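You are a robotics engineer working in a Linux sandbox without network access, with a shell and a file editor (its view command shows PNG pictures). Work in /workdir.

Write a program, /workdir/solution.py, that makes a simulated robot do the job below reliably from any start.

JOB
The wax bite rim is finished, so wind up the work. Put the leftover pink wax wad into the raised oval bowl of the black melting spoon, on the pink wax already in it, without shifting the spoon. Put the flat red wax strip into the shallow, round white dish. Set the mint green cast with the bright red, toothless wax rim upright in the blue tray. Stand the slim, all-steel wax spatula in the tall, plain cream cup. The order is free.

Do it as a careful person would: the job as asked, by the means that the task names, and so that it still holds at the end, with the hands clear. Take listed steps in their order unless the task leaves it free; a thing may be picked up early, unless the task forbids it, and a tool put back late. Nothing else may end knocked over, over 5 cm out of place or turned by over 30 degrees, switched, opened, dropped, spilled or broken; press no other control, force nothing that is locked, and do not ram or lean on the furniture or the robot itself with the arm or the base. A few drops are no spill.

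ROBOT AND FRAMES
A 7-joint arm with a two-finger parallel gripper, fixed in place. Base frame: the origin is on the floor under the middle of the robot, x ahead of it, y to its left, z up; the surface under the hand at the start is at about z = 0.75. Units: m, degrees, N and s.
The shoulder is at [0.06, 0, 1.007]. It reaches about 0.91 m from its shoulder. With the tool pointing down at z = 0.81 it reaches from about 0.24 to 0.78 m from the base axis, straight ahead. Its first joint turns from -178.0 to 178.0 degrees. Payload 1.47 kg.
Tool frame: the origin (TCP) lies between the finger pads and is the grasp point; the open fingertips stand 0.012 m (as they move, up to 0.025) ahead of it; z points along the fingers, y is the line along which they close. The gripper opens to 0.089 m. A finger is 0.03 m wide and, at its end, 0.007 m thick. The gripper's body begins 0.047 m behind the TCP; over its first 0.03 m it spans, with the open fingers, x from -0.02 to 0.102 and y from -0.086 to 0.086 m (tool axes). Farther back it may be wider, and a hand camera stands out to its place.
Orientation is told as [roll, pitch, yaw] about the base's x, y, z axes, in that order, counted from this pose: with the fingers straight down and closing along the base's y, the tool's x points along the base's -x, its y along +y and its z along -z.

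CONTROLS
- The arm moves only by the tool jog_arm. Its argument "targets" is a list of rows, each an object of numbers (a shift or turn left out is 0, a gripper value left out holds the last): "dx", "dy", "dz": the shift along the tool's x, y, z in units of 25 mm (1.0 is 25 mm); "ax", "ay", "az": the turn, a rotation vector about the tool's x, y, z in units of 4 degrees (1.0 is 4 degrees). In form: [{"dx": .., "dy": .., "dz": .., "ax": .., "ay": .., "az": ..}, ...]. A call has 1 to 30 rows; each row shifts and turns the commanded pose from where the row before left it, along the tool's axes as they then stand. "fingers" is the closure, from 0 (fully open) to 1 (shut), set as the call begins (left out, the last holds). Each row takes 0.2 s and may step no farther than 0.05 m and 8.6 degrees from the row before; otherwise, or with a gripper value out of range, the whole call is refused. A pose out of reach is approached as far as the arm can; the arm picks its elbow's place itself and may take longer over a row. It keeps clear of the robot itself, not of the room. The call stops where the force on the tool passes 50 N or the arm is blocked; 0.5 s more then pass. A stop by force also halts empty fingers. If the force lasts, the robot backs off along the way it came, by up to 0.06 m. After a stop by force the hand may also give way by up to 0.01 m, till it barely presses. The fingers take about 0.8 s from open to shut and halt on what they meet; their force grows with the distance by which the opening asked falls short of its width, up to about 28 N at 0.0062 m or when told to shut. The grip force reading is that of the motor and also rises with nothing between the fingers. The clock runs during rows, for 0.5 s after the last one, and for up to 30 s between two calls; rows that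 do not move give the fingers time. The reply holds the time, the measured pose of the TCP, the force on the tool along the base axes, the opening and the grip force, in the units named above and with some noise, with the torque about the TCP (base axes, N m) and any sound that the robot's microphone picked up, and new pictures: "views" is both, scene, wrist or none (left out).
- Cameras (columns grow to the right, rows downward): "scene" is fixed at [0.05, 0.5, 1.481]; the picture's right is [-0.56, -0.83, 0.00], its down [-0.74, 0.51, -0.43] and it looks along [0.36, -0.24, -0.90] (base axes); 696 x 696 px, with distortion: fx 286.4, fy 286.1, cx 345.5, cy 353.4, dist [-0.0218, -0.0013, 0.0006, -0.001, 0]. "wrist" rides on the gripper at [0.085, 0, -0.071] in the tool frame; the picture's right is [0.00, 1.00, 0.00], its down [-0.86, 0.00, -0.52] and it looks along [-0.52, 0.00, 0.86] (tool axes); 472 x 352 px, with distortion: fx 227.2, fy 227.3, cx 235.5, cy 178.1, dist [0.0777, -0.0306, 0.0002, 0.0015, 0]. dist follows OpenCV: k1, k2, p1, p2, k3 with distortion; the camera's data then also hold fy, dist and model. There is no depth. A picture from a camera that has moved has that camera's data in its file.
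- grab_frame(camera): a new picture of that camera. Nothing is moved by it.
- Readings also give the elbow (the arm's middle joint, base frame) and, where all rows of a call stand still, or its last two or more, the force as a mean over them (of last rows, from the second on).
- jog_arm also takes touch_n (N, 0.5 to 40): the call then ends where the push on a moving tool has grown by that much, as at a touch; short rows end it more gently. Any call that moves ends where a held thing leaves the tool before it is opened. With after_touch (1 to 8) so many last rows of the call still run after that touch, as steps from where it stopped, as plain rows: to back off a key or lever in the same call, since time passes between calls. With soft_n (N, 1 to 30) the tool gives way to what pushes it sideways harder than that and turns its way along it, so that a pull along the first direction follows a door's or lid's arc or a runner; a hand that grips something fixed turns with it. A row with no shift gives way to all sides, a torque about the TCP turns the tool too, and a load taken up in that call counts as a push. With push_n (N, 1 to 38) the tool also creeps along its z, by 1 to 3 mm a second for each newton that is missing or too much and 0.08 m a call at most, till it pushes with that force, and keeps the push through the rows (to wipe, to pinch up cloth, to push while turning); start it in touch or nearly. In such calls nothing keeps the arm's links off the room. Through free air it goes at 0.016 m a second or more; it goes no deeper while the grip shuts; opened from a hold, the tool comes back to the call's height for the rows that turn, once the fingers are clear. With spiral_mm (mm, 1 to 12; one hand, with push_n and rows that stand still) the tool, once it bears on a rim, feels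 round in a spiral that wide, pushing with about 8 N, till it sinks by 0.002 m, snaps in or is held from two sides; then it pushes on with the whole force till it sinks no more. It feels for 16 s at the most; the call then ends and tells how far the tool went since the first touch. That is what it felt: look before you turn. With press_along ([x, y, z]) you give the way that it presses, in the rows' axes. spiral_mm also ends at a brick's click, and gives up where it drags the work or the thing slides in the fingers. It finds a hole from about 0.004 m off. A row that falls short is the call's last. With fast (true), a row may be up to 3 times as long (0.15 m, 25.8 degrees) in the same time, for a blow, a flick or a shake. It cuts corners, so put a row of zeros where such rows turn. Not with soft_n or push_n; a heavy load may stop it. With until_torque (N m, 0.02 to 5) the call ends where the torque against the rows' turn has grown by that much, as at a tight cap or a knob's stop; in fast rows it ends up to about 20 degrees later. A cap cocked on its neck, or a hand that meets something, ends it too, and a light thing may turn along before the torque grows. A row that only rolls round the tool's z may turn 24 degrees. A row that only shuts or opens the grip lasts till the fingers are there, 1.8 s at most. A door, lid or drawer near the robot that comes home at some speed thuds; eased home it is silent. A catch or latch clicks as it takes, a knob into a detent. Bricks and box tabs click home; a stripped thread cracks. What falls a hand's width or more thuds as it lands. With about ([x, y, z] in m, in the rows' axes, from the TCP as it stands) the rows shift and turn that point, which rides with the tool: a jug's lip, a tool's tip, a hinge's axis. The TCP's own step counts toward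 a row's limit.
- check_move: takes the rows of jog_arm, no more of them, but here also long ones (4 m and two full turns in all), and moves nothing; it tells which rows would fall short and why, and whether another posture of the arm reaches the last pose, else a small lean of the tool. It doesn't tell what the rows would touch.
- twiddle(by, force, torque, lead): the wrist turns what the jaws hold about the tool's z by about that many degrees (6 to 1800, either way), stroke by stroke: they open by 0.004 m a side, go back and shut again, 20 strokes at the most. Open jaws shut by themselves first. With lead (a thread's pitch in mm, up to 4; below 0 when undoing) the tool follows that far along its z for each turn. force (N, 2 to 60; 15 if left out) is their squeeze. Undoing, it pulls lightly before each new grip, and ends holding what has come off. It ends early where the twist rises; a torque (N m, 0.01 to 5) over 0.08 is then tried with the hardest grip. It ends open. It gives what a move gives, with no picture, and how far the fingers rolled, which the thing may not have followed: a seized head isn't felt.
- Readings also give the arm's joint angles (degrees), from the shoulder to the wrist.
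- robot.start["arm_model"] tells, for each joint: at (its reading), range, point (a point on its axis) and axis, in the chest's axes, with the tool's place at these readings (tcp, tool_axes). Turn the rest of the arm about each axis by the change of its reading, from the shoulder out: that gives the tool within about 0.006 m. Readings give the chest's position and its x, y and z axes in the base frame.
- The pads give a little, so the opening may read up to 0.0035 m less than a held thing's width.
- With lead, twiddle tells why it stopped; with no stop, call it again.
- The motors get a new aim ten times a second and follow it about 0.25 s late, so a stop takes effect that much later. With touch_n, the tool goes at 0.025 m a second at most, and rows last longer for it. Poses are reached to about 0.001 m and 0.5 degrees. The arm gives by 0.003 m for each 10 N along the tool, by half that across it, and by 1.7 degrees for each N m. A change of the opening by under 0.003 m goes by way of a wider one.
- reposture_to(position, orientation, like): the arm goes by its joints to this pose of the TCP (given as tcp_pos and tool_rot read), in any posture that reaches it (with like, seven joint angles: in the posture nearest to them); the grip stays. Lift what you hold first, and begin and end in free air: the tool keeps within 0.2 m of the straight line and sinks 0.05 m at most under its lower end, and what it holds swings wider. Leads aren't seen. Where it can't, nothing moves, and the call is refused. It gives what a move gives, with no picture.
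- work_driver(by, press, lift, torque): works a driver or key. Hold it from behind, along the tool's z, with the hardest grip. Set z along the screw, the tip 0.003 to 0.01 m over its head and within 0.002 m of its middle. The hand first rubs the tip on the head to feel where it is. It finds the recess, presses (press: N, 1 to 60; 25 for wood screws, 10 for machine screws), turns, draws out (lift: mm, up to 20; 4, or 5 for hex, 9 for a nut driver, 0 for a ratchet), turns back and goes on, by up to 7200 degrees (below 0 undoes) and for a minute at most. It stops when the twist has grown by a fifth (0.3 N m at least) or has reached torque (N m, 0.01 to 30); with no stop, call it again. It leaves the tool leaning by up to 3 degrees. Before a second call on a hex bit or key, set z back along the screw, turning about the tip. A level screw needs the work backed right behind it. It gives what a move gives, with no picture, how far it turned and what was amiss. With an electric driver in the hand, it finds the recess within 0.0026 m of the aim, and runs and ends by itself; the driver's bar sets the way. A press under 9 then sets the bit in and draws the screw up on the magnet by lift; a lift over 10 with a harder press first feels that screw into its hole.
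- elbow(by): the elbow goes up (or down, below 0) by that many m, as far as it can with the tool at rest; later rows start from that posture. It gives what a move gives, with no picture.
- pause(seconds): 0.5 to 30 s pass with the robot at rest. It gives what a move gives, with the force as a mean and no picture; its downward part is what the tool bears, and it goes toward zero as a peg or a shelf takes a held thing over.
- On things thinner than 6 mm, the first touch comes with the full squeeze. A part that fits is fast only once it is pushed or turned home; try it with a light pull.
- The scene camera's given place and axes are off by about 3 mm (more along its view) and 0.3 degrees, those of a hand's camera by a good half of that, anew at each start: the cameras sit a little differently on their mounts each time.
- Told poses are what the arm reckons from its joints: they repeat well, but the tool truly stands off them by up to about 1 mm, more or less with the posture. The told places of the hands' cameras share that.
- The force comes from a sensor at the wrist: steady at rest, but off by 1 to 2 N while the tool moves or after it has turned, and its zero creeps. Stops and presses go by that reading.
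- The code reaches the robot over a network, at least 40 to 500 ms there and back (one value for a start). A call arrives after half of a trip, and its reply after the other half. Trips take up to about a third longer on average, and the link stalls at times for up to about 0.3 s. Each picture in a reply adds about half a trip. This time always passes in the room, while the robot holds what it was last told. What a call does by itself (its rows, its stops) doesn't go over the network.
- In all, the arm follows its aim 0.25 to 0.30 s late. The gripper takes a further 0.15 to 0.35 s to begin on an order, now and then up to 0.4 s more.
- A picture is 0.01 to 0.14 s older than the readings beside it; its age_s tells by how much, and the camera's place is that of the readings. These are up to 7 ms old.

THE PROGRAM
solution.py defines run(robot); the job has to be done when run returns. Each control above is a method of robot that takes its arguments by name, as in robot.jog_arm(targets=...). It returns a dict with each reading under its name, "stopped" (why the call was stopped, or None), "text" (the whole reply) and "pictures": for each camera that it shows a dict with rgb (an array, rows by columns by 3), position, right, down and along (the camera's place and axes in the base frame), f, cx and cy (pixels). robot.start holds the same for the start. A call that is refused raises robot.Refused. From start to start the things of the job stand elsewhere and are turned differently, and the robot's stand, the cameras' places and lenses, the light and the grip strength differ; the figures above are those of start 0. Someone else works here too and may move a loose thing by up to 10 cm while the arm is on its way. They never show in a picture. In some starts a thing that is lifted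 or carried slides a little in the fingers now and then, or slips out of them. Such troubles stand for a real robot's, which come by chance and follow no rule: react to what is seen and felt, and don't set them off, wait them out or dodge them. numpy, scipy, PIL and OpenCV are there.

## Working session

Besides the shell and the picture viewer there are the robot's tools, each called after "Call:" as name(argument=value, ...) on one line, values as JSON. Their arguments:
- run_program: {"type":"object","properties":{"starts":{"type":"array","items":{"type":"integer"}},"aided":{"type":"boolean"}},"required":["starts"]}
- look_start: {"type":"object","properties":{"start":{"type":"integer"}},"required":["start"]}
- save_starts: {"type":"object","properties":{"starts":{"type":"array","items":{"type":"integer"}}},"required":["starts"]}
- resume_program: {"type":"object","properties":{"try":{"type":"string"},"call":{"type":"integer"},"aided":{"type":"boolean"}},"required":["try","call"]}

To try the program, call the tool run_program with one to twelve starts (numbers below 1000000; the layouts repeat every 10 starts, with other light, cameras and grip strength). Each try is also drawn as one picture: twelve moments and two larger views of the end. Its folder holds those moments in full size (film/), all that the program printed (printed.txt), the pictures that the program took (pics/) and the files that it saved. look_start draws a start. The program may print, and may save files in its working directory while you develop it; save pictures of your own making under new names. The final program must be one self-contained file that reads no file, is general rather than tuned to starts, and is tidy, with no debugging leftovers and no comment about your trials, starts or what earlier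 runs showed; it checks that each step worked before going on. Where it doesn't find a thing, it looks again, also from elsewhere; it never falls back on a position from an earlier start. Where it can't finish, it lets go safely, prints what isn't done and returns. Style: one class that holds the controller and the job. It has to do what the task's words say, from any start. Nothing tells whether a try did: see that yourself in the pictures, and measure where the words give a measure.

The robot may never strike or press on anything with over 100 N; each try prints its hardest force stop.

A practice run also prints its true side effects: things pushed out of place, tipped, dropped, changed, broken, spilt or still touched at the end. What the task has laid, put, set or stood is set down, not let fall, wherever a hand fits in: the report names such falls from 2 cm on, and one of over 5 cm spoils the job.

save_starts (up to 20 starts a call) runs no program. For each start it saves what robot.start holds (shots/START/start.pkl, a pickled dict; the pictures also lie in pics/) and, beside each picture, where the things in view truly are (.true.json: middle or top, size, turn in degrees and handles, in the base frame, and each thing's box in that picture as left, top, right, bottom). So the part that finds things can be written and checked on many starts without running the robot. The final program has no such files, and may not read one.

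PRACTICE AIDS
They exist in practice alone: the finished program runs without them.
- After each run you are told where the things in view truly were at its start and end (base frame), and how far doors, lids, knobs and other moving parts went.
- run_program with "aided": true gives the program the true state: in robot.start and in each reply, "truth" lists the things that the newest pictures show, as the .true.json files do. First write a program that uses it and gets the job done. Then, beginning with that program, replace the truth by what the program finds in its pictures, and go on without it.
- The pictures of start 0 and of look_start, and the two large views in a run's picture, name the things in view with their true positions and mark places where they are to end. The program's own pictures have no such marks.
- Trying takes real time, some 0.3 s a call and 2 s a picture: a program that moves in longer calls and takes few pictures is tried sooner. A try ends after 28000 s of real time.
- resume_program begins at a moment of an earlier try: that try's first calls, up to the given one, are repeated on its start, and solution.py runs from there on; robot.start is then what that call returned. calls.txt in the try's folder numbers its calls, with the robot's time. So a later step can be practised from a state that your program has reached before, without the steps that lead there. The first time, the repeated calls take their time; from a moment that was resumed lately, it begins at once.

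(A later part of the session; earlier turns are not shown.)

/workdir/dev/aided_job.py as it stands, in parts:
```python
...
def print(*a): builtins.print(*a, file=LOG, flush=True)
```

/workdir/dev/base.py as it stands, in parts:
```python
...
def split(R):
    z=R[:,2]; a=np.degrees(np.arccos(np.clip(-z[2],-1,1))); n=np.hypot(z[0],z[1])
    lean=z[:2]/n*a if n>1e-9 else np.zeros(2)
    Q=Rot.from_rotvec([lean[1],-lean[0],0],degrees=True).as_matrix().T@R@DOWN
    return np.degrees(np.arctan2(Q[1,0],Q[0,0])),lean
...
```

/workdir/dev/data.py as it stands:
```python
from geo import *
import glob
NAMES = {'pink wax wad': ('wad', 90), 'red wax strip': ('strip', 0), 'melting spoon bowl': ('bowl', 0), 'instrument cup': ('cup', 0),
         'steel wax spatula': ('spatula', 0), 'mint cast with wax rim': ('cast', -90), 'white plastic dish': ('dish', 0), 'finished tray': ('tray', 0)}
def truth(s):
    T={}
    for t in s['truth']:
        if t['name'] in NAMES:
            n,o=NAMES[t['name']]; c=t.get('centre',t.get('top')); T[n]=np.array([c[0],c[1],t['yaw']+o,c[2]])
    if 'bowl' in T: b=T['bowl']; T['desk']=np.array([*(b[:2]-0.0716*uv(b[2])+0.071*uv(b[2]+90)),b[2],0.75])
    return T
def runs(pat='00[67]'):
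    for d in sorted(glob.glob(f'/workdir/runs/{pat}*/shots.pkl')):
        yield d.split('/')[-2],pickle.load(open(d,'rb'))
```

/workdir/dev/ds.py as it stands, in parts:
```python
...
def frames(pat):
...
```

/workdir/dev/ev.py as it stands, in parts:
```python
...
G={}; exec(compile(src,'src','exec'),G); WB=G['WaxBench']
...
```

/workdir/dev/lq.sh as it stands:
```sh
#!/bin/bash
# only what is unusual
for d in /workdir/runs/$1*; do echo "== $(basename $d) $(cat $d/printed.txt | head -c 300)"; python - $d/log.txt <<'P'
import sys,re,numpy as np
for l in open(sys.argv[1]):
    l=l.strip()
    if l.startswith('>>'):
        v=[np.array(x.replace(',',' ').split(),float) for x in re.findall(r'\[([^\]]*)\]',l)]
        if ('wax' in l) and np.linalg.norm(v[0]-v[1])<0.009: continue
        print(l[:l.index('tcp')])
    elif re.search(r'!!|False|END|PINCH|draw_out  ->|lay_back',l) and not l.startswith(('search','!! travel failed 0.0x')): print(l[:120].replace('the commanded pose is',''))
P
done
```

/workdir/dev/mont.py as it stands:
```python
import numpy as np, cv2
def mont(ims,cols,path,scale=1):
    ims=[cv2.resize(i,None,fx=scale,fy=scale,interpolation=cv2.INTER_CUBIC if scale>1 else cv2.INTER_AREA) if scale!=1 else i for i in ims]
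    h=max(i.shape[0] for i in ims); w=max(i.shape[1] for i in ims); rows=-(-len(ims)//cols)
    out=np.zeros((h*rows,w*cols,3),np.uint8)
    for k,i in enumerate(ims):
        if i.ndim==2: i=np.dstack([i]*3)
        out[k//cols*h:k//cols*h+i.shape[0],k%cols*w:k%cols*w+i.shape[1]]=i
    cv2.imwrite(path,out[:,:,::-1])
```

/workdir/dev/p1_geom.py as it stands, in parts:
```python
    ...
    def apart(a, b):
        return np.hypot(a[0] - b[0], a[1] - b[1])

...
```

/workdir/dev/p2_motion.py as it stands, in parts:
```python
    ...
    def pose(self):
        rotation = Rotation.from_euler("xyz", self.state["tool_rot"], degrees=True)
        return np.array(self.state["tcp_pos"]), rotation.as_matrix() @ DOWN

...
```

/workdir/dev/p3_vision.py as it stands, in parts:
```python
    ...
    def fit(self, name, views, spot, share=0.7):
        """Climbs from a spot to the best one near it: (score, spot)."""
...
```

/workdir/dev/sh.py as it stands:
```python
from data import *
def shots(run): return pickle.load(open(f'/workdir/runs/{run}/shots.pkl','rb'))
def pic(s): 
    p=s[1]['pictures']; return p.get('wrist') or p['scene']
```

Call:
run_program(starts=[40,41,42,43,44,45,46,47,48,49], aided=true)

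```text
start 40: the program ran to its end; ended at 354 s after 173 calls; force stops 0; side effects: none; picture: runs/016_start40/film.png
truly, at the start (base frame, m): pink wax wad middle [0.216, 0.509, 0.76], turned -164.0 degrees; melting spoon bowl top [0.387, 0.282, 0.815], turned -45.0 degrees; red wax strip middle [0.53, 0.187, 0.752], turned -142.0 degrees; white plastic dish middle [0.222, 0.628, 0.758], turned -131.0 degrees; mint cast with wax rim middle [0.391, 0.453, 0.766], turned 59.0 degrees; finished tray top [0.018, 0.598, 0.754], turned 141.0 degrees; steel wax spatula middle [0.517, 0.339, 0.754], turned -21.0 degrees; instrument cup middle [0.361, 0.089, 0.798], turned -114.0 degrees; cream note middle [0.504, 0.536, 1.012], turned -45.0 degrees; beige note middle [0.452, 0.598, 1.012], turned -45.0 degrees; yellow note middle [0.37, 0.679, 1.027], turned -45.0 degrees; wax melting spoon middle [0.351, 0.313, 0.787], turned -45.0 degrees; white note middle [0.656, 0.392, 1.012], turned -45.0 degrees; blue study cast middle [0.571, 0.613, 1.071], turned -43.0 degrees; yellow study cast middle [0.507, 0.677, 1.074], turned -55.0 degrees; cream study cast middle [0.635, 0.549, 1.074], turned -31.0 degrees
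truly, at the end (base frame, m): pink wax wad middle [0.387, 0.282, 0.828], turned -131.0 degrees; melting spoon bowl top [0.387, 0.282, 0.815], turned -45.0 degrees; red wax strip middle [0.219, 0.627, 0.756], turned -105.0 degrees; white plastic dish middle [0.222, 0.628, 0.758], turned -131.0 degrees; mint cast with wax rim middle [0.016, 0.599, 0.769], turned 51.0 degrees; finished tray top [0.018, 0.598, 0.754], turned 141.0 degrees; steel wax spatula middle [0.361, 0.074, 0.826], turned -90.0 degrees; instrument cup middle [0.361, 0.089, 0.798], turned -114.0 degrees; blue job tray middle [0.018, 0.598, 0.765], turned 141.0 degrees; wax melting spoon middle [0.351, 0.313, 0.787], turned -45.0 degrees
truly, parts that move: tooth case lid turns from 0 (shut) to 150 (open) degrees: -0 at the start, -0 to -0 on the way, -0 at the end; tooth case lid turns from 0 (shut) to 150 (open) degrees: -0 at the start, -0 to -0 on the way, -0 at the end; tooth case lid turns from 0 (shut) to 150 (open) degrees: -0 at the start, -0 to -0 on the way, -0 at the end; tooth case lid turns from 0 (shut) to 150 (open) degrees: -0 at the start, -0 to -0 on the way, -0 at the end; tooth case lid turns from 0 (shut) to 150 (open) degrees: -0 at the start, -0 to -0 on the way, -0 at the end; tooth case lid turns from 0 (shut) to 150 (open) degrees: -0 at the start, -0 to -0 on the way, -0 at the end; tooth case lid turns from 0 (shut) to 150 (open) degrees: -0 at the start, -0 to -0 on the way, -0 at the end; tooth case lid turns from 0 (shut) to 150 (open) degrees: -0 at the start, -0 to -0 on the way, -0 at the end

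start 41: the program ran to its end; ended at 308 s after 184 calls; force stops 0; side effects: none; picture: runs/016_start41/film.png
truly, at the start (base frame, m): pink wax wad middle [0.209, 0.356, 0.76], turned 165.0 degrees; melting spoon bowl top [0.422, 0.388, 0.815], turned -45.0 degrees; red wax strip middle [0.331, 0.276, 0.752], turned 138.0 degrees; white plastic dish middle [0.178, 0.768, 0.758], turned -5.0 degrees; mint cast with wax rim middle [0.42, 0.618, 0.766], turned 147.0 degrees; finished tray top [0.028, 0.646, 0.754], turned -104.0 degrees; steel wax spatula middle [0.611, 0.482, 0.754], turned -137.0 degrees; instrument cup middle [0.502, 0.296, 0.798], turned 78.0 degrees; wax melting spoon middle [0.387, 0.419, 0.787], turned -45.0 degrees; beige note middle [0.488, 0.704, 1.012], turned -45.0 degrees; cream note middle [0.539, 0.642, 1.012], turned -45.0 degrees
truly, at the end (base frame, m): pink wax wad middle [0.422, 0.389, 0.828], turned -132.0 degrees; melting spoon bowl top [0.422, 0.388, 0.815], turned -45.0 degrees; red wax strip middle [0.176, 0.771, 0.756], turned -130.0 degrees; white plastic dish middle [0.178, 0.768, 0.758], turned -5.0 degrees; mint cast with wax rim middle [0.024, 0.649, 0.769], turned 167.0 degrees; finished tray top [0.028, 0.646, 0.754], turned -104.0 degrees; instrument cup middle [0.502, 0.296, 0.798], turned 78.0 degrees; blue job tray middle [0.028, 0.646, 0.765], turned -104.0 degrees; wax melting spoon middle [0.387, 0.419, 0.787], turned -45.0 degrees
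truly, parts that move: tooth case lid turns from 0 (shut) to 150 (open) degrees: -0 at the start, -0 to -0 on the way, -0 at the end; tooth case lid turns from 0 (shut) to 150 (open) degrees: -0 at the start, -0 to -0 on the way, -0 at the end; tooth case lid turns from 0 (shut) to 150 (open) degrees: -0 at the start, -0 to -0 on the way, -0 at the end; tooth case lid turns from 0 (shut) to 150 (open) degrees: -0 at the start, -0 to -0 on the way, -0 at the end; tooth case lid turns from 0 (shut) to 150 (open) degrees: -0 at the start, -0 to -0 on the way, -0 at the end; lighter button slides from 0 (shut) to 4 (open) mm: -0 at the start, -0 to -0 on the way, -0 at the end; tooth case lid turns from 0 (shut) to 150 (open) degrees: -0 at the start, -0 to -0 on the way, -0 at the end; tooth case lid turns from 0 (shut) to 150 (open) degrees: -0 at the start, -0 to -0 on the way, -0 at the end

start 42: the program ran to its end; ended at 319 s after 186 calls; force stops 0; side effects: none; picture: runs/016_start42/film.png
truly, at the start (base frame, m): pink wax wad middle [0.326, 0.186, 0.76], turned 92.0 degrees; melting spoon bowl top [0.387, 0.353, 0.815], turned -45.0 degrees; red wax strip middle [0.226, 0.301, 0.752], turned 141.0 degrees; white plastic dish middle [0.145, 0.761, 0.758], turned 15.0 degrees; mint cast with wax rim middle [0.399, 0.601, 0.766], turned 0.0 degrees; finished tray top [0.117, 0.479, 0.754], turned 84.0 degrees; steel wax spatula middle [0.455, 0.456, 0.754], turned 133.0 degrees; instrument cup middle [0.426, 0.216, 0.798], turned -72.0 degrees; blue job tray middle [0.117, 0.479, 0.765], turned 84.0 degrees
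truly, at the end (base frame, m): pink wax wad middle [0.383, 0.356, 0.828], turned 48.0 degrees; melting spoon bowl top [0.387, 0.353, 0.815], turned -45.0 degrees; red wax strip middle [0.145, 0.764, 0.756], turned 115.0 degrees; white plastic dish middle [0.145, 0.761, 0.758], turned 15.0 degrees; mint cast with wax rim middle [0.118, 0.484, 0.769], turned -7.0 degrees; finished tray top [0.117, 0.48, 0.754], turned 84.0 degrees; steel wax spatula middle [0.436, 0.205, 0.826], turned 132.0 degrees; instrument cup middle [0.426, 0.216, 0.798], turned -72.0 degrees; blue job tray middle [0.117, 0.48, 0.765], turned 84.0 degrees; wax melting spoon middle [0.351, 0.384, 0.787], turned -45.0 degrees; yellow note middle [0.37, 0.75, 1.027], turned -45.0 degrees
truly, parts that move: tooth case lid turns from 0 (shut) to 150 (open) degrees: -0 at the start, -0 to -0 on the way, -0 at the end; tooth case lid turns from 0 (shut) to 150 (open) degrees: -0 at the start, -0 to -0 on the way, -0 at the end; tooth case lid turns from 0 (shut) to 150 (open) degrees: -0 at the start, -0 to -0 on the way, -0 at the end; tooth case lid turns from 0 (shut) to 150 (open) degrees: -0 at the start, -0 to -0 on the way, -0 at the end; tooth case lid turns from 0 (shut) to 150 (open) degrees: -0 at the start, -0 to -0 on the way, -0 at the end

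start 43: the program ran to its end; ended at 264 s after 158 calls; force stops 0; side effects: none; picture: runs/016_start43/film.png
truly, at the start (base frame, m): pink wax wad middle [0.149, 0.301, 0.76], turned 55.0 degrees; melting spoon bowl top [0.387, 0.282, 0.815], turned -45.0 degrees; red wax strip middle [0.409, 0.145, 0.752], turned -120.0 degrees; white plastic dish middle [0.209, 0.672, 0.758], turned -11.0 degrees; mint cast with wax rim middle [0.407, 0.521, 0.766], turned 171.0 degrees; finished tray top [0.116, 0.45, 0.754], turned -170.0 degrees; steel wax spatula middle [0.474, 0.363, 0.754], turned 111.0 degrees; instrument cup middle [0.528, 0.189, 0.798], turned -121.0 degrees; blue job tray middle [0.116, 0.45, 0.765], turned -170.0 degrees; yellow note middle [0.37, 0.679, 1.027], turned -45.0 degrees; wax melting spoon middle [0.351, 0.313, 0.787], turned -45.0 degrees; beige note middle [0.452, 0.598, 1.012], turned -45.0 degrees
truly, at the end (base frame, m): pink wax wad middle [0.384, 0.283, 0.828], turned 48.0 degrees; melting spoon bowl top [0.387, 0.282, 0.815], turned -45.0 degrees; red wax strip middle [0.207, 0.673, 0.756], turned -72.0 degrees; white plastic dish middle [0.209, 0.672, 0.758], turned -11.0 degrees; mint cast with wax rim middle [0.114, 0.451, 0.769], turned -77.0 degrees; finished tray top [0.116, 0.45, 0.754], turned -170.0 degrees; steel wax spatula middle [0.526, 0.205, 0.827], turned 97.0 degrees; instrument cup middle [0.528, 0.189, 0.798], turned -121.0 degrees; blue job tray middle [0.116, 0.45, 0.765], turned -170.0 degrees; wax melting spoon middle [0.351, 0.313, 0.787], turned -45.0 degrees; yellow note middle [0.37, 0.679, 1.027], turned -45.0 degrees; beige note middle [0.452, 0.598, 1.012],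 turned -45.0 degrees; cream note middle [0.504, 0.536, 1.012], turned -45.0 degrees
truly, parts that move: tooth case lid turns from 0 (shut) to 150 (open) degrees: -0 at the start, -0 to -0 on the way, -0 at the end; tooth case lid turns from 0 (shut) to 150 (open) degrees: -0 at the start, -0 to -0 on the way, -0 at the end; tooth case lid turns from 0 (shut) to 150 (open) degrees: -0 at the start, -0 to -0 on the way, -0 at the end; tooth case lid turns from 0 (shut) to 150 (open) degrees: -0 at the start, -0 to -0 on the way, -0 at the end; tooth case lid turns from 0 (shut) to 150 (open) degrees: -0 at the start, -0 to -0 on the way, -0 at the end; tooth case lid turns from 0 (shut) to 150 (open) degrees: -0 at the start, -0 to -0 on the way, -0 at the end; tooth case lid turns from 0 (shut) to 150 (open) degrees: -0 at the start, -0 to -0 on the way, -0 at the end; tooth case lid turns from 0 (shut) to 150 (open) degrees: -0 at the start, -0 to -0 on the way, -0 at the end

start 44: the program ran to its end; ended at 277 s after 161 calls; force stops 0; side effects: none; picture: runs/016_start44/film.png
truly, at the start (base frame, m): pink wax wad middle [0.346, 0.427, 0.76], turned -71.0 degrees; melting spoon bowl top [0.458, 0.282, 0.815], turned -45.0 degrees; red wax strip middle [0.44, 0.188, 0.752], turned -112.0 degrees; white plastic dish middle [0.275, 0.714, 0.758], turned 142.0 degrees; mint cast with wax rim middle [0.411, 0.547, 0.766], turned 73.0 degrees; finished tray top [0.124, 0.639, 0.754], turned 29.0 degrees; steel wax spatula middle [0.605, 0.301, 0.754], turned -57.0 degrees; instrument cup middle [0.498, 0.136, 0.798], turned 4.0 degrees
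truly, at the end (base frame, m): pink wax wad middle [0.456, 0.284, 0.828], turned -130.0 degrees; melting spoon bowl top [0.458, 0.282, 0.815], turned -45.0 degrees; red wax strip middle [0.277, 0.702, 0.756], turned -77.0 degrees; white plastic dish middle [0.275, 0.713, 0.758], turned 142.0 degrees; mint cast with wax rim middle [0.126, 0.637, 0.769], turned -151.0 degrees; finished tray top [0.124, 0.639, 0.754], turned 29.0 degrees; steel wax spatula middle [0.506, 0.123, 0.826], turned -56.0 degrees; instrument cup middle [0.498, 0.136, 0.798], turned 4.0 degrees; blue job tray middle [0.124, 0.639, 0.765], turned 29.0 degrees; wax melting spoon middle [0.422, 0.313, 0.787], turned -45.0 degrees
truly, parts that move: tooth case lid turns from 0 (shut) to 150 (open) degrees: -0 at the start, -0 to -0 on the way, -0 at the end; tooth case lid turns from 0 (shut) to 150 (open) degrees: -0 at the start, -0 to -0 on the way, -0 at the end; tooth case lid turns from 0 (shut) to 150 (open) degrees: -0 at the start, -0 to -0 on the way, -0 at the end; tooth case lid turns from 0 (shut) to 150 (open) degrees: -0 at the start, -0 to -0 on the way, -0 at the end; tooth case lid turns from 0 (shut) to 150 (open) degrees: -0 at the start, -0 to -0 on the way, -0 at the end; tooth case lid turns from 0 (shut) to 150 (open) degrees: -0 at the start, -0 to -0 on the way, -0 at the end; tooth case lid turns from 0 (shut) to 150 (open) degrees: -0 at the start, -0 to -0 on the way, -0 at the end; tooth case lid turns from 0 (shut) to 150 (open) degrees: -0 at the start, -0 to -0 on the way, -0 at the end

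start 45: the program ran to its end; ended at 375 s after 203 calls; force stops 0; side effects: none; picture: runs/016_start45/film.png
truly, at the start (base frame, m): pink wax wad middle [0.298, 0.51, 0.76], turned -51.0 degrees; melting spoon bowl top [0.422, 0.317, 0.815], turned -45.0 degrees; red wax strip middle [0.428, 0.393, 0.752], turned -64.0 degrees; white plastic dish middle [0.23, 0.717, 0.758], turned -97.0 degrees; mint cast with wax rim middle [0.419, 0.526, 0.766], turned 79.0 degrees; finished tray top [0.109, 0.518, 0.754], turned 34.0 degrees; steel wax spatula middle [0.526, 0.41, 0.754], turned 153.0 degrees; instrument cup middle [0.479, 0.234, 0.798], turned -135.0 degrees; white note middle [0.691, 0.427, 1.012], turned -45.0 degrees; wax melting spoon middle [0.387, 0.349, 0.787], turned -45.0 degrees
truly, at the end (base frame, m): pink wax wad middle [0.423, 0.317, 0.828], turned -135.0 degrees; melting spoon bowl top [0.422, 0.317, 0.815], turned -45.0 degrees; red wax strip middle [0.234, 0.718, 0.756], turned 17.0 degrees; white plastic dish middle [0.23, 0.717, 0.758], turned -97.0 degrees; mint cast with wax rim middle [0.11, 0.519, 0.769], turned 124.0 degrees; finished tray top [0.109, 0.518, 0.754], turned 34.0 degrees; steel wax spatula middle [0.477, 0.249, 0.826], turned -77.0 degrees; instrument cup middle [0.479, 0.234, 0.798], turned -135.0 degrees; blue job tray middle [0.109, 0.518, 0.765], turned 34.0 degrees; wax melting spoon middle [0.387, 0.349, 0.787], turned -45.0 degrees; yellow note middle [0.406, 0.715, 1.027], turned -45.0 degrees; beige note middle [0.488, 0.633, 1.012], turned -45.0 degrees
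truly, parts that move: tooth case lid turns from 0 (shut) to 150 (open) degrees: -0 at the start, -0 to -0 on the way, -0 at the end; tooth case lid turns from 0 (shut) to 150 (open) degrees: -0 at the start, -0 to -0 on the way, -0 at the end; tooth case lid turns from 0 (shut) to 150 (open) degrees: -0 at the start, -0 to -0 on the way, -0 at the end; tooth case lid turns from 0 (shut) to 150 (open) degrees: -0 at the start, -0 to -0 on the way, -0 at the end; tooth case lid turns from 0 (shut) to 150 (open) degrees: -0 at the start, -0 to -0 on the way, -0 at the end; tooth case lid turns from 0 (shut) to 150 (open) degrees: -0 at the start, -0 to -0 on the way, -0 at the end; tooth case lid turns from 0 (shut) to 150 (open) degrees: -0 at the start, -0 to -0 on the way, -0 at the end; tooth case lid turns from 0 (shut) to 150 (open) degrees: -0 at the start, -0 to -0 on the way, -0 at the end

start 46: the program ran to its end; ended at 267 s after 168 calls; force stops 0; side effects: none; picture: runs/016_start46/film.png
truly, at the start (base frame, m): pink wax wad middle [0.264, 0.4, 0.76], turned 60.0 degrees; melting spoon bowl top [0.422, 0.317, 0.815], turned -45.0 degrees; red wax strip middle [0.305, 0.441, 0.752], turned -112.0 degrees; white plastic dish middle [0.22, 0.716, 0.758], turned -116.0 degrees; mint cast with wax rim middle [0.449, 0.505, 0.766], turned 28.0 degrees; finished tray top [0.116, 0.496, 0.754], turned -21.0 degrees; steel wax spatula middle [0.542, 0.363, 0.754], turned 125.0 degrees; instrument cup middle [0.424, 0.15, 0.798], turned 91.0 degrees; wax melting spoon middle [0.387, 0.349, 0.787], turned -45.0 degrees; cream note middle [0.539, 0.571, 1.012], turned -45.0 degrees; white note middle [0.691, 0.427, 1.012],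 turned -45.0 degrees; beige note middle [0.488, 0.633, 1.012], turned -45.0 degrees
truly, at the end (base frame, m): pink wax wad middle [0.421, 0.317, 0.828], turned 45.0 degrees; melting spoon bowl top [0.422, 0.317, 0.815], turned -45.0 degrees; red wax strip middle [0.218, 0.716, 0.756], turned -102.0 degrees; white plastic dish middle [0.22, 0.716, 0.758], turned -116.0 degrees; mint cast with wax rim middle [0.115, 0.498, 0.769], turned -21.0 degrees; finished tray top [0.116, 0.496, 0.754], turned -21.0 degrees; steel wax spatula middle [0.416, 0.169, 0.831], turned 110.0 degrees; instrument cup middle [0.424, 0.15, 0.798], turned 91.0 degrees; blue job tray middle [0.116, 0.496, 0.765], turned -21.0 degrees; wax melting spoon middle [0.387, 0.349, 0.787], turned -45.0 degrees; yellow note middle [0.406, 0.715, 1.027], turned -45.0 degrees; beige note middle [0.488, 0.633, 1.012], turned -45.0 degrees; cream note middle [0.539, 0.571, 1.012], turned -45.0 degrees
truly, parts that move: tooth case lid turns from 0 (shut) to 150 (open) degrees: -0 at the start, -0 to -0 on the way, -0 at the end; tooth case lid turns from 0 (shut) to 150 (open) degrees: -0 at the start, -0 to -0 on the way, -0 at the end; tooth case lid turns from 0 (shut) to 150 (open) degrees: -0 at the start, -0 to -0 on the way, -0 at the end; tooth case lid turns from 0 (shut) to 150 (open) degrees: -0 at the start, -0 to -0 on the way, -0 at the end; tooth case lid turns from 0 (shut) to 150 (open) degrees: -0 at the start, -0 to -0 on the way, -0 at the end; tooth case lid turns from 0 (shut) to 150 (open) degrees: -0 at the start, -0 to -0 on the way, -0 at the end; tooth case lid turns from 0 (shut) to 150 (open) degrees: -0 at the start, -0 to -0 on the way, -0 at the end; tooth case lid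 turns from 0 (shut) to 150 (open) degrees: -0 at the start, -0 to -0 on the way, -0 at the end

start 47: the program ran to its end; ended at 343 s after 204 calls; force stops 0; side effects: none; picture: runs/016_start47/film.png
truly, at the start (base frame, m): pink wax wad middle [0.363, 0.269, 0.76], turned -74.0 degrees; melting spoon bowl top [0.523, -0.025, 0.815], turned -90.0 degrees; red wax strip middle [0.381, 0.067, 0.752], turned 93.0 degrees; white plastic dish middle [0.66, 0.386, 0.758], turned -123.0 degrees; mint cast with wax rim middle [0.672, 0.202, 0.766], turned -5.0 degrees; finished tray top [0.424, 0.458, 0.754], turned -100.0 degrees; steel wax spatula middle [0.63, -0.07, 0.754], turned -97.0 degrees; instrument cup middle [0.448, -0.158, 0.798], turned -102.0 degrees; yellow note middle [0.792, 0.268, 1.027], turned -90.0 degrees; blue job tray middle [0.424, 0.458, 0.765], turned -100.0 degrees; beige note middle [0.793, 0.153, 1.012], turned -90.0 degrees
truly, at the end (base frame, m): pink wax wad middle [0.523, -0.023, 0.828], turned -177.0 degrees; melting spoon bowl top [0.523, -0.025, 0.815], turned -90.0 degrees; red wax strip middle [0.652, 0.381, 0.756], turned 33.0 degrees; white plastic dish middle [0.66, 0.386, 0.758], turned -123.0 degrees; mint cast with wax rim middle [0.425, 0.457, 0.769], turned 81.0 degrees; finished tray top [0.424, 0.458, 0.754], turned -100.0 degrees; steel wax spatula middle [0.446, -0.173, 0.826], turned -93.0 degrees; instrument cup middle [0.448, -0.158, 0.798], turned -102.0 degrees; blue job tray middle [0.424, 0.458, 0.765], turned -100.0 degrees
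truly, parts that move: tooth case lid turns from 0 (shut) to 150 (open) degrees: -0 at the start, -0 to -0 on the way, -0 at the end; tooth case lid turns from 0 (shut) to 150 (open) degrees: -0 at the start, -0 to -0 on the way, -0 at the end; tooth case lid turns from 0 (shut) to 150 (open) degrees: -0 at the start, -0 to -0 on the way, -0 at the end; tooth case lid turns from 0 (shut) to 150 (open) degrees: -0 at the start, -0 to -0 on the way, -0 at the end; tooth case lid turns from 0 (shut) to 150 (open) degrees: -0 at the start, -0 to -0 on the way, -0 at the end; tooth case lid turns from 0 (shut) to 150 (open) degrees: -0 at the start, -0 to -0 on the way, -0 at the end; tooth case lid turns from 0 (shut) to 150 (open) degrees: 0 at the start, 0 to 0 on the way, 0 at the end; tooth case lid turns from 0 (shut) to 150 (open) degrees: -0 at the start, -0 to -0 on the way, -0 at the end

start 48: the program ran to its end; ended at 290 s after 180 calls; force stops 0; side effects: none; picture: runs/016_start48/film.png
truly, at the start (base frame, m): pink wax wad middle [0.359, 0.228, 0.76], turned 115.0 degrees; melting spoon bowl top [0.523, -0.075, 0.815], turned -90.0 degrees; red wax strip middle [0.366, -0.083, 0.752], turned 155.0 degrees; white plastic dish middle [0.632, 0.297, 0.758], turned 4.0 degrees; mint cast with wax rim middle [0.653, 0.104, 0.766], turned 53.0 degrees; finished tray top [0.455, 0.451, 0.754], turned -169.0 degrees; steel wax spatula middle [0.649, -0.126, 0.754], turned 94.0 degrees; instrument cup middle [0.534, -0.223, 0.798], turned 151.0 degrees; wax melting spoon middle [0.52, -0.027, 0.787], turned -90.0 degrees
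truly, at the end (base frame, m): pink wax wad middle [0.523, -0.074, 0.828], turned -1.0 degrees; melting spoon bowl top [0.523, -0.075, 0.815], turned -90.0 degrees; red wax strip middle [0.629, 0.296, 0.756], turned -152.0 degrees; white plastic dish middle [0.632, 0.297, 0.758], turned 4.0 degrees; mint cast with wax rim middle [0.453, 0.451, 0.769], turned 101.0 degrees; finished tray top [0.455, 0.451, 0.754], turned -169.0 degrees; steel wax spatula middle [0.548, -0.207, 0.831], turned -132.0 degrees; instrument cup middle [0.534, -0.223, 0.798], turned 151.0 degrees; blue job tray middle [0.455, 0.451, 0.765], turned -169.0 degrees; wax melting spoon middle [0.52, -0.027, 0.787], turned -90.0 degrees; yellow note middle [0.792, 0.218, 1.027], turned -90.0 degrees
truly, parts that move: tooth case lid turns from 0 (shut) to 150 (open) degrees: -0 at the start, -0 to -0 on the way, -0 at the end; tooth case lid turns from 0 (shut) to 150 (open) degrees: -0 at the start, -0 to -0 on the way, -0 at the end; tooth case lid turns from 0 (shut) to 150 (open) degrees: -0 at the start, -0 to -0 on the way, -0 at the end; tooth case lid turns from 0 (shut) to 150 (open) degrees: -0 at the start, -0 to -0 on the way, -0 at the end; tooth case lid turns from 0 (shut) to 150 (open) degrees: -0 at the start, -0 to -0 on the way, -0 at the end; tooth case lid turns from 0 (shut) to 150 (open) degrees: -0 at the start, -0 to -0 on the way, -0 at the end; tooth case lid turns from 0 (shut) to 150 (open) degrees: -0 at the start, -0 to -0 on the way, -0 at the end; tooth case lid turns from 0 (shut) to 150 (open) degrees: -0 at the start, -0 to -0 on the way, -0 at the end

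start 49: the program ran to its end; ended at 302 s after 175 calls; force stops 0; side effects: none; picture: runs/016_start49/film.png
truly, at the start (base frame, m): pink wax wad middle [0.544, 0.256, 0.76], turned 119.0 degrees; melting spoon bowl top [0.493, 0.317, 0.815], turned -45.0 degrees; red wax strip middle [0.364, 0.46, 0.752], turned 161.0 degrees; white plastic dish middle [0.275, 0.703, 0.758], turned 131.0 degrees; mint cast with wax rim middle [0.519, 0.479, 0.766], turned -131.0 degrees; finished tray top [0.129, 0.6, 0.754], turned -93.0 degrees; steel wax spatula middle [0.638, 0.39, 0.754], turned 140.0 degrees; instrument cup middle [0.406, 0.219, 0.798], turned 127.0 degrees; wax melting spoon middle [0.457, 0.349, 0.787], turned -45.0 degrees
truly, at the end (base frame, m): pink wax wad middle [0.491, 0.321, 0.828], turned -128.0 degrees; melting spoon bowl top [0.493, 0.317, 0.815], turned -45.0 degrees; red wax strip middle [0.274, 0.698, 0.756], turned 103.0 degrees; white plastic dish middle [0.275, 0.703, 0.758], turned 131.0 degrees; mint cast with wax rim middle [0.132, 0.604, 0.769], turned -93.0 degrees; finished tray top [0.129, 0.601, 0.754], turned -93.0 degrees; steel wax spatula middle [0.416, 0.207, 0.826], turned 128.0 degrees; instrument cup middle [0.406, 0.219, 0.798], turned 127.0 degrees; blue job tray middle [0.129, 0.601, 0.765], turned -93.0 degrees
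truly, parts that move: tooth case lid turns from 0 (shut) to 150 (open) degrees: -0 at the start, -0 to -0 on the way, -0 at the end; tooth case lid turns from 0 (shut) to 150 (open) degrees: -0 at the start, -0 to -0 on the way, -0 at the end; tooth case lid turns from 0 (shut) to 150 (open) degrees: -0 at the start, -0 to -0 on the way, -0 at the end; tooth case lid turns from 0 (shut) to 150 (open) degrees: -0 at the start, -0 to -0 on the way, -0 at the end; tooth case lid turns from 0 (shut) to 150 (open) degrees: -0 at the start, -0 to -0 on the way, -0 at the end; tooth case lid turns from 0 (shut) to 150 (open) degrees: -0 at the start, -0 to -0 on the way, -0 at the end
```

```bash
cd /workdir/dev; ./lq.sh 016
```

```text
== 016_start40 
>> moved 177.5 pink wax wad [0.216 0.509 0.76 ] [0.144 0.552 0.76 ] 
still_there wad -> False z 0.7799 gap 0.0516
reach_round wad -> False z 0.7799 gap 0.0516
pick wad -> False z 0.8346 gap 0.0516
END ['cast', 'spatula', 'strip', 'wad'] 354.1 cpu 25.391157728
== 016_start41 
!! 115.7 stopped in row 19: the held thing left the tool;  [0.1899, 0.6276, 0.8121] 0.0
!! travel failed 0.1375600811363147 [64.0, 37.4, 16.6, 95.8, -14.2, 38.2, 59.4]
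put  -> False z 0.8121 gap 0.0
END ['cast', 'spatula', 'strip', 'wad'] 307.6 cpu 24.881489794
== 016_start42 
!! 57.3 stopped in row 10: the held thing left the tool;  [0.2274, 0.5353, 0.8318] 0.0
!! travel failed 0.12355803368999553 [58.1, 26.5, 17.8, 106.5, -17.1, 47.8, -92.1]
put  -> False z 0.8318 gap 0.0
still_there spatula -> False z 0.8297 gap 0.0316
pick spatula -> False z 0.8297 gap 0.0316
END ['cast', 'spatula', 'strip', 'wad'] 319.4 cpu 24.337916241
== 016_start43 
END ['cast', 'spatula', 'strip', 'wad'] 264.4 cpu 21.761081264
== 016_start44 
>> moved 101.1 red wax strip [0.44  0.188 0.752] [0.444 0.18  0.753] 
END ['cast', 'spatula', 'strip', 'wad'] 277.4 cpu 20.835996869
== 016_start45 
pick strip -> False z 0.83 gap 0.0227
pick strip -> False z 0.8296 gap 0.0227
END ['cast', 'spatula', 'strip', 'wad'] 374.6 cpu 27.799374747
== 016_start46 
>> moved 84.1 red wax strip [0.305 0.441 0.752] [0.289 0.451 0.752] 
>> moved 84.9 red wax strip [0.289 0.451 0.752] [0.244 0.483 0.752] 
still_there strip -> False z 0.8294 gap 0.0381
pick strip -> False z 0.8294 gap 0.0381
END ['cast', 'spatula', 'strip', 'wad'] 267.0 cpu 24.508950968
== 016_start47 
>> moved 90.5 red wax strip [0.381 0.067 0.752] [0.36  0.109 0.752] 
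>> moved 91.5 red wax strip [0.36  0.109 0.752] [0.352 0.124 0.752] 
still_there strip -> False z 0.829 gap 0.038
pick strip -> False z 0.829 gap 0.038
END ['cast', 'spatula', 'strip', 'wad'] 342.9 cpu 30.768364266
== 016_start48 
!! 58.0 stopped in row 14: the held thing left the tool;  [0.477, 0.3057, 0.8177] 0.0
!! travel failed 0.14668672022793053 [41.2, 20.4, -5.3, 117.0, 3.1, 42.6, -49.8]
put  -> False z 0.8177 gap 0.0
END ['cast', 'spatula', 'strip', 'wad'] 290.1 cpu 22.432774148
== 016_start49 
>> moved 94.1 red wax strip [0.364 0.46  0.752] [0.441 0.449 0.752] 
still_there strip -> False z 0.7745 gap 0.0376
reach_round strip -> False z 0.7745 gap 0.0376
pick strip -> False z 0.8312 gap 0.0376
END ['cast', 'spatula', 'strip', 'wad'] 302.2 cpu 24.010505482
```

View /workdir/runs/016_start41/film.png

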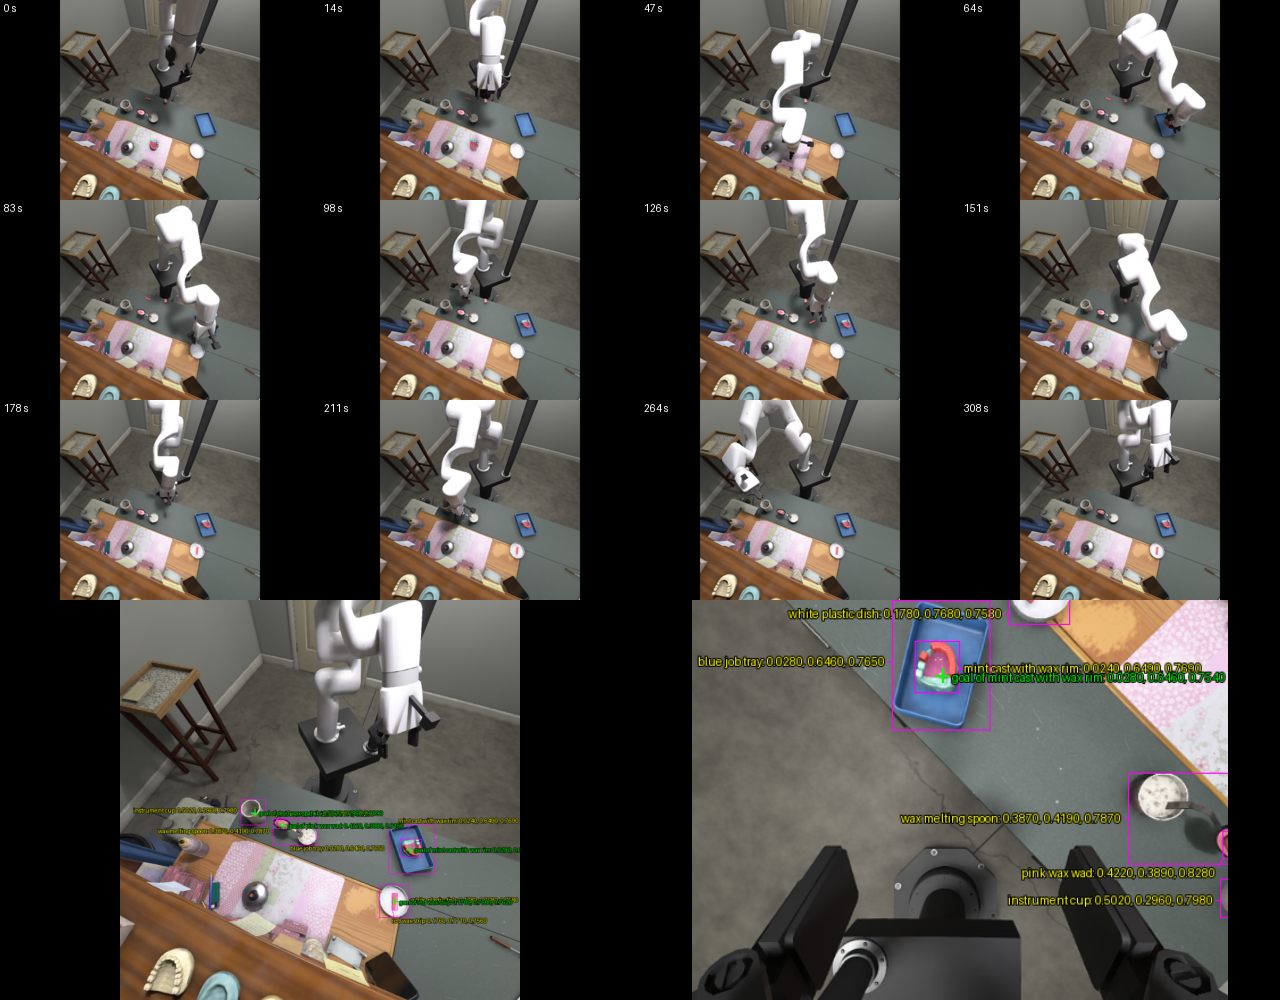

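```bash
cd /workdir/runs; awk '/locate strip \.\.\./{p=1} p{print} /put  \.\.\./{if(p)exit}' 016_start45/log.txt | cut -c1-130; grep -B8 -A12 "still_there spatula -> False" 016_start42/log.txt | cut -c1-130; grep -h " gap .* w " 016*/log.txt | cut -c1-100
```

```text
 locate strip ... t 89.6
     search strip (0.696 [0.4337, 0.3926, 112.5]) #15
 locate strip -> True z 0.9104 gap 0.0888
 way 0 of 490 cost 3.9 spin 64 lean 0 gap 0.023 w 0.012 firm x -0.019
 pick strip ... t 93.6
     fit strip (0.846 [0.4304, 0.3955, 115.5]) #16
   still_there strip -> True z 0.8296 gap 0.0227
     feel  -> True z 0.7798 gap 0.0227
       fit strip (0.725 [0.4307, 0.3923, 121.5]) #17
     still_there strip -> True z 0.7798 gap 0.0227
   reach_round strip -> True z 0.7798 gap 0.0227
 pick strip -> False z 0.83 gap 0.0227
 locate strip ... t 123.0
     search strip (0.707 [0.4351, 0.3947, 115.5]) #18
 locate strip -> True z 0.9095 gap 0.0888
 way 0 of 603 cost 4.0 spin -113 lean 0 gap 0.023 w 0.012 firm x 0.019
 pick strip ... t 128.5
     fit strip (0.901 [0.4294, 0.3915, 115.5]) #19
   still_there strip -> True z 0.8296 gap 0.0237
     feel  -> True z 0.7785 gap 0.0237
       fit strip (0.896 [0.4297, 0.391, 115.5]) #20
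     still_there strip -> True z 0.7784 gap 0.0237
   reach_round strip -> True z 0.7784 gap 0.0237
   >> moved 150.2 red wax strip [0.43  0.394 0.752] [0.434 0.396 0.752] tcp [0.4271, 0.4113, 0.7795]
 pick strip -> False z 0.8296 gap 0.0227
 locate strip ... t 159.1
     search strip (0.727 [0.4392, 0.3956, 111.0]) #21
 locate strip -> True z 0.9093 gap 0.0888
 way 0 of 781 cost 3.0 spin 64 lean 0 gap 0.038 w 0.012 firm x -0.010
 pick strip ... t 165.6
     fit strip (0.876 [0.4357, 0.3985, 115.5]) #22
   still_there strip -> True z 0.8298 gap 0.0376
     feel  -> True z 0.7752 gap 0.0376
       fit strip (0.810 [0.4364, 0.3961, 114.0]) #23
     still_there strip -> True z 0.7752 gap 0.0376
   reach_round strip -> True z 0.7752 gap 0.0376
   >> moved 187.0 red wax strip [0.434 0.396 0.752] [0.439 0.397 0.753] tcp [0.4361, 0.4054, 0.7762]
 pick strip -> True z 0.7761 gap 0.0123
 can_carry  -> True z 0.7761 gap 0.0123
 put  ... t 190.8
     search cup (0.961 [0.4285, 0.218, 0.0]) #30
 locate cup -> True z 0.9934 gap 0.0887
 locate spatula ... t 227.3
     search spatula (1.023 [0.4576, 0.4598, -48.2414]) #31
 locate spatula -> True z 0.8955 gap 0.0887
 way 0 of 519 cost 0.2 spin 79 lean 0 gap 0.032 w 0.006 firm x -0.040
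 pick spatula ... t 230.7
     fit spatula (0.000 [0.4576, 0.4598, -48.2414]) #32
   still_there spatula -> False z 0.8297 gap 0.0316
 pick spatula -> False z 0.8297 gap 0.0316
 locate spatula ... t 240.9
     search spatula (0.985 [0.4576, 0.4605, -48.2414]) #33
 locate spatula -> True z 0.8945 gap 0.0887
 way 0 of 519 cost 0.2 spin -94 lean 0 gap 0.032 w 0.006 firm x -0.040
 pick spatula ... t 245.7
     fit spatula (1.003 [0.4568, 0.4538, -48.9914]) #34
   still_there spatula -> True z 0.8297 gap 0.0313
     feel  -> True z 0.7767 gap 0.0313
       fit spatula (0.906 [0.4602, 0.4501, -47.4914]) #35
     still_there spatula -> True z 0.7768 gap 0.0313
   reach_round spatula -> True z 0.7768 gap 0.0313
 way 0 of 402 cost 0.2 spin 5 lean 0 gap 0.086 w 0.060 firm x 0.000
 way 0 of 1506 cost 0.0 spin 17 lean 0 gap 0.038 w 0.012 firm x 0.000
 way 0 of 1845 cost 0.0 spin 35 lean 0 gap 0.052 w 0.026 firm x 0.000
 way 0 of 1267 cost 1.1 spin 19 lean 0 gap 0.052 w 0.026 firm x 0.000
 way 0 of 432 cost 0.1 spin -54 lean 0 gap 0.032 w 0.006 firm x -0.040
 way 0 of 120 cost 2.2 spin 87 lean 5 gap 0.086 w 0.060 firm x 0.000
 way 0 of 1699 cost 0.2 spin -86 lean 0 gap 0.038 w 0.012 firm x 0.000
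 way 0 of 1711 cost 0.1 spin -72 lean 0 gap 0.038 w 0.012 firm x 0.000
 way 0 of 1920 cost 0.0 spin 3 lean 0 gap 0.052 w 0.026 firm x 0.000
 way 0 of 117 cost 2.3 spin 182 lean 0 gap 0.032 w 0.006 firm x -0.040
 way 0 of 227 cost 1.1 spin 121 lean 5 gap 0.086 w 0.060 firm x -0.000
 way 0 of 420 cost 0.1 spin -66 lean 0 gap 0.086 w 0.060 firm x 0.000
 way 0 of 1602 cost 0.2 spin 81 lean 0 gap 0.038 w 0.012 firm x 0.000
 way 0 of 831 cost 1.1 spin 146 lean 0 gap 0.052 w 0.026 firm x 0.000
 way 0 of 519 cost 0.2 spin 79 lean 0 gap 0.032 w 0.006 firm x -0.040
 way 0 of 519 cost 0.2 spin -94 lean 0 gap 0.032 w 0.006 firm x -0.040
 way 0 of 265 cost 2.4 spin -70 lean 10 gap 0.086 w 0.060 firm x 0.001
 way 0 of 1377 cost 0.0 spin 39 lean 0 gap 0.038 w 0.012 firm x 0.000
 way 0 of 1740 cost 0.1 spin 69 lean 0 gap 0.052 w 0.026 firm x 0.000
 way 0 of 348 cost 0.1 spin 64 lean 0 gap 0.032 w 0.006 firm x -0.040
 way 0 of 351 cost 0.8 spin -76 lean 0 gap 0.089 w 0.063 firm x 0.007
 way 0 of 162 cost 3.9 spin -125 lean 0 gap 0.044 w 0.012 firm x 0.019
 way 0 of 1725 cost 1.1 spin -40 lean 0 gap 0.052 w 0.026 firm x 0.000
 way 0 of 510 cost 0.2 spin -80 lean 0 gap 0.032 w 0.006 firm x -0.040
 way 0 of 354 cost 0.7 spin 24 lean 5 gap 0.086 w 0.060 firm x 0.000
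 way 0 of 490 cost 3.9 spin 64 lean 0 gap 0.023 w 0.012 firm x -0.019
 way 0 of 603 cost 4.0 spin -113 lean 0 gap 0.023 w 0.012 firm x 0.019
 way 0 of 781 cost 3.0 spin 64 lean 0 gap 0.038 w 0.012 firm x -0.010
 way 0 of 1773 cost 0.0 spin -30 lean 0 gap 0.052 w 0.026 firm x 0.000
 way 0 of 462 cost 0.1 spin -64 lean 0 gap 0.032 w 0.006 firm x -0.040
 way 0 of 345 cost 0.8 spin 66 lean 0 gap 0.089 w 0.063 firm x -0.007
 way 0 of 563 cost 1.9 spin 8 lean 0 gap 0.038 w 0.012 firm x -0.019
 way 0 of 1480 cost 2.5 spin 3 lean 0 gap 0.023 w 0.012 firm x 0.000
 way 0 of 1585 cost 0.2 spin 88 lean 0 gap 0.052 w 0.026 firm x 0.000
 way 0 of 545 cost 0.2 spin 84 lean 0 gap 0.032 w 0.006 firm x -0.040
 way 0 of 354 cost 0.8 spin 67 lean 0 gap 0.089 w 0.063 firm x -0.007
 way 0 of 1712 cost 0.2 spin 84 lean 0 gap 0.038 w 0.012 firm x 0.000
 way 0 of 1695 cost 0.3 spin 64 lean 0 gap 0.038 w 0.012 firm x 0.000
 way 0 of 1956 cost 0.0 spin -30 lean 0 gap 0.052 w 0.026 firm x 0.000
 way 0 of 545 cost 0.2 spin -84 lean 0 gap 0.032 w 0.006 firm x -0.040
 way 0 of 435 cost 0.0 spin 41 lean 0 gap 0.086 w 0.060 firm x 0.000
 way 0 of 513 cost 0.0 spin 44 lean 0 gap 0.086 w 0.060 firm x 0.000
 way 0 of 1407 cost 0.0 spin -10 lean 0 gap 0.038 w 0.012 firm x 0.000
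 way 0 of 1926 cost 0.0 spin -16 lean 0 gap 0.052 w 0.026 firm x 0.000
 way 0 of 486 cost 0.1 spin -74 lean 0 gap 0.032 w 0.006 firm x -0.040
 way 0 of 345 cost 0.9 spin -87 lean 0 gap 0.089 w 0.063 firm x -0.007
 way 0 of 1632 cost 0.1 spin -76 lean 0 gap 0.038 w 0.012 firm x 0.000
 way 0 of 698 cost 3.5 spin 101 lean 0 gap 0.030 w 0.012 firm x -0.019
 way 0 of 977 cost 4.2 spin -89 lean 0 gap 0.066 w 0.040 firm x 0.000
 way 0 of 322 cost 0.3 spin -74 lean 0 gap 0.032 w 0.006 firm x -0.040
```

```bash
cd /workdir/dev; python - <<'P'
from sh import *
from mont import *
L=[('016_start45',15),('016_start45',16),('016_start45',17),('016_start45',20),('016_start42',32),('016_start42',35)]
mont([pic(shots(r)[i])['rgb'] for r,i in L],3,'/tmp/m.png')
for i in (15,16,17,18): print([t for t in shots('016_start45')[i][1]['truth'] if 'strip' in t['name']])
P
```

```text
[{'name': 'red wax strip', 'centre': [0.428, 0.393, 0.752], 'size': [0.046, 0.012, 0.005], 'yaw': -64.0, 'tilt': 0, 'foot_top_z': [0.75, 0.755]}]
[{'name': 'red wax strip', 'centre': [0.428, 0.393, 0.752], 'size': [0.046, 0.012, 0.005], 'yaw': -64.0, 'tilt': 0, 'foot_top_z': [0.75, 0.755]}]
[{'name': 'red wax strip', 'centre': [0.428, 0.393, 0.752], 'size': [0.046, 0.012, 0.005], 'yaw': -64.0, 'tilt': 0, 'foot_top_z': [0.75, 0.755]}]
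[{'name': 'red wax strip', 'centre': [0.429, 0.394, 0.752], 'size': [0.046, 0.012, 0.005], 'yaw': -64.0, 'tilt': 0, 'foot_top_z': [0.75, 0.755]}]
```

View /tmp/m.png

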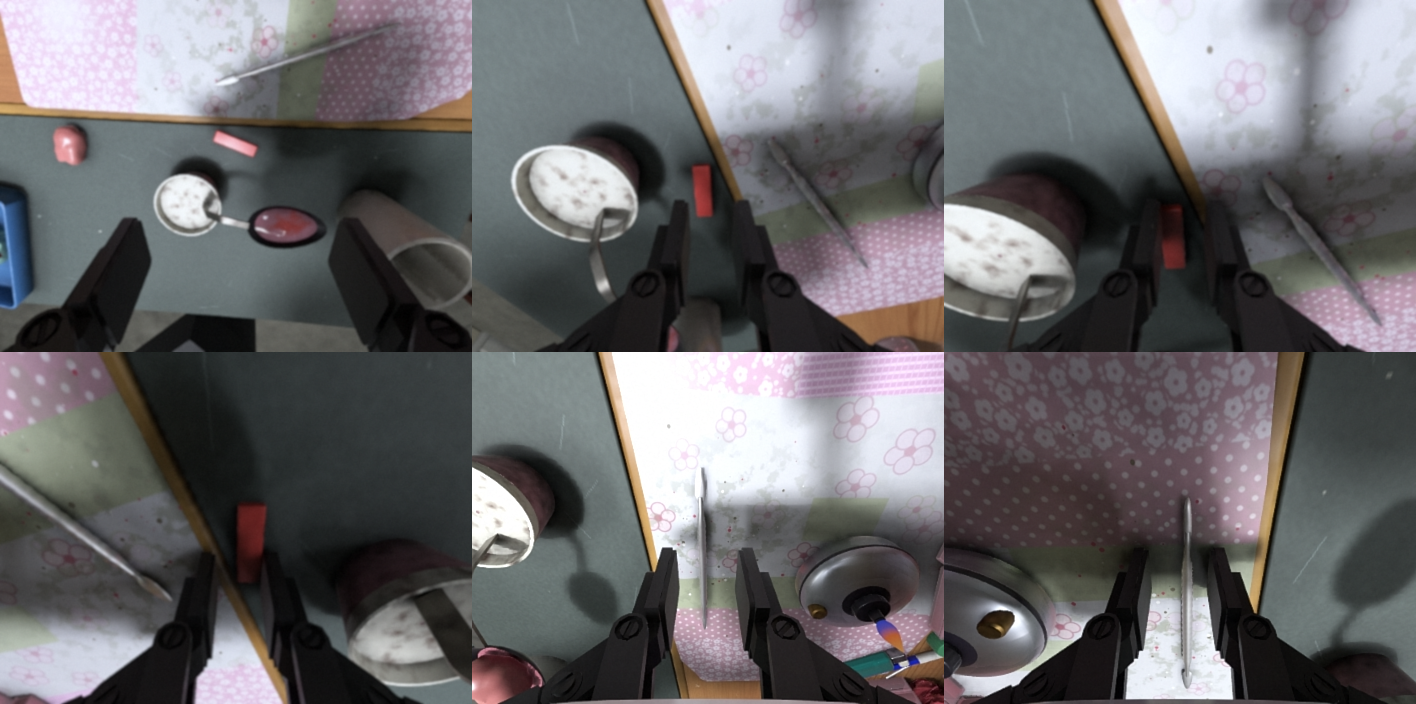

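```bash
cd /workdir/dev; cat > bias.py <<'P'
from ds import *
R=defaultdict(list)
for run,i,tag,w,V,T,SS in frames(sys.argv[1]):
    last=tag.split('/')[-1].split()
    if i<0 or last[0] not in('locate','check') or w.load: continue
    p=SS[0]['pictures']['wrist']; A=np.array([p['right'],p['down'],p['along']])
    for n in ('wad','strip','cast','bowl','dish','cup','tray'):
        if (n in G['LOADS'] and T[n][3]>.767) or (n=='bowl' and T['wad'][3]>.8): continue
        if w.apart(T[n],p['position'])>.12: continue
        sc,sp=w.fit(n,V,T[n][:3])
        if sc>.58:
            e=np.append(sp[:2]-T[n][:2],0)*1000; x=w.pose[1][:,0]; x=x*(1,1,0)/np.hypot(*x[:2]); R[run].append((n,e@x,e@np.cross(x,(0,0,1)),sc))
res=defaultdict(list)
for r,L in R.items():
    E=np.array([l[1:3] for l in L]); m=np.median(E,0); print(r,len(L),m.round(1),E.std(0).round(1))
    for l in L: res[l[0]].append(np.array(l[1:3])-m)
for n,E in res.items(): E=np.array(E); print(n,len(E),E.mean(0).round(1),E.std(0).round(1),abs(E).max(0).round(1))
P
OMP_NUM_THREADS=1 python bias.py '016*'
```

```text
016_start40 23 [-0.2 -1.4] [1.3 1.4]
016_start41 16 [ 2.3 -1.5] [0.9 0.9]
016_start42 18 [ 3.4 -1.2] [0.9 1. ]
016_start43 15 [ 1.7 -1.8] [0.6 0.8]
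016_start44 18 [-0.2  0.6] [0.6 0.9]
016_start45 26 [1.5 1.7] [1.2 1.1]
016_start46 21 [-1.2 -0.8] [0.6 1.2]
016_start47 23 [-1.5 -0.2] [0.9 1.1]
016_start48 18 [ 1.5 -1.5] [1.  0.9]
016_start49 20 [ 0.1 -1.5] [1.2 1.1]
tray 34 [0.4 0.3] [1. 1.] [1.9 2.3]
cast 13 [-0.3  0.7] [0.8 1.1] [1.7 2.3]
wad 18 [-0.3  0.1] [0.6 0.7] [1.7 1.4]
dish 34 [-0.4 -0.5] [0.6 0.8] [2.2 2.2]
strip 44 [0.5 0.4] [0.8 0.9] [3.6 2.7]
bowl 16 [-0.3 -1.3] [0.8 0.8] [1.6 3. ]
cup 39 [-0.2  0.3] [1.2 1.2] [3.6 2.4]
```

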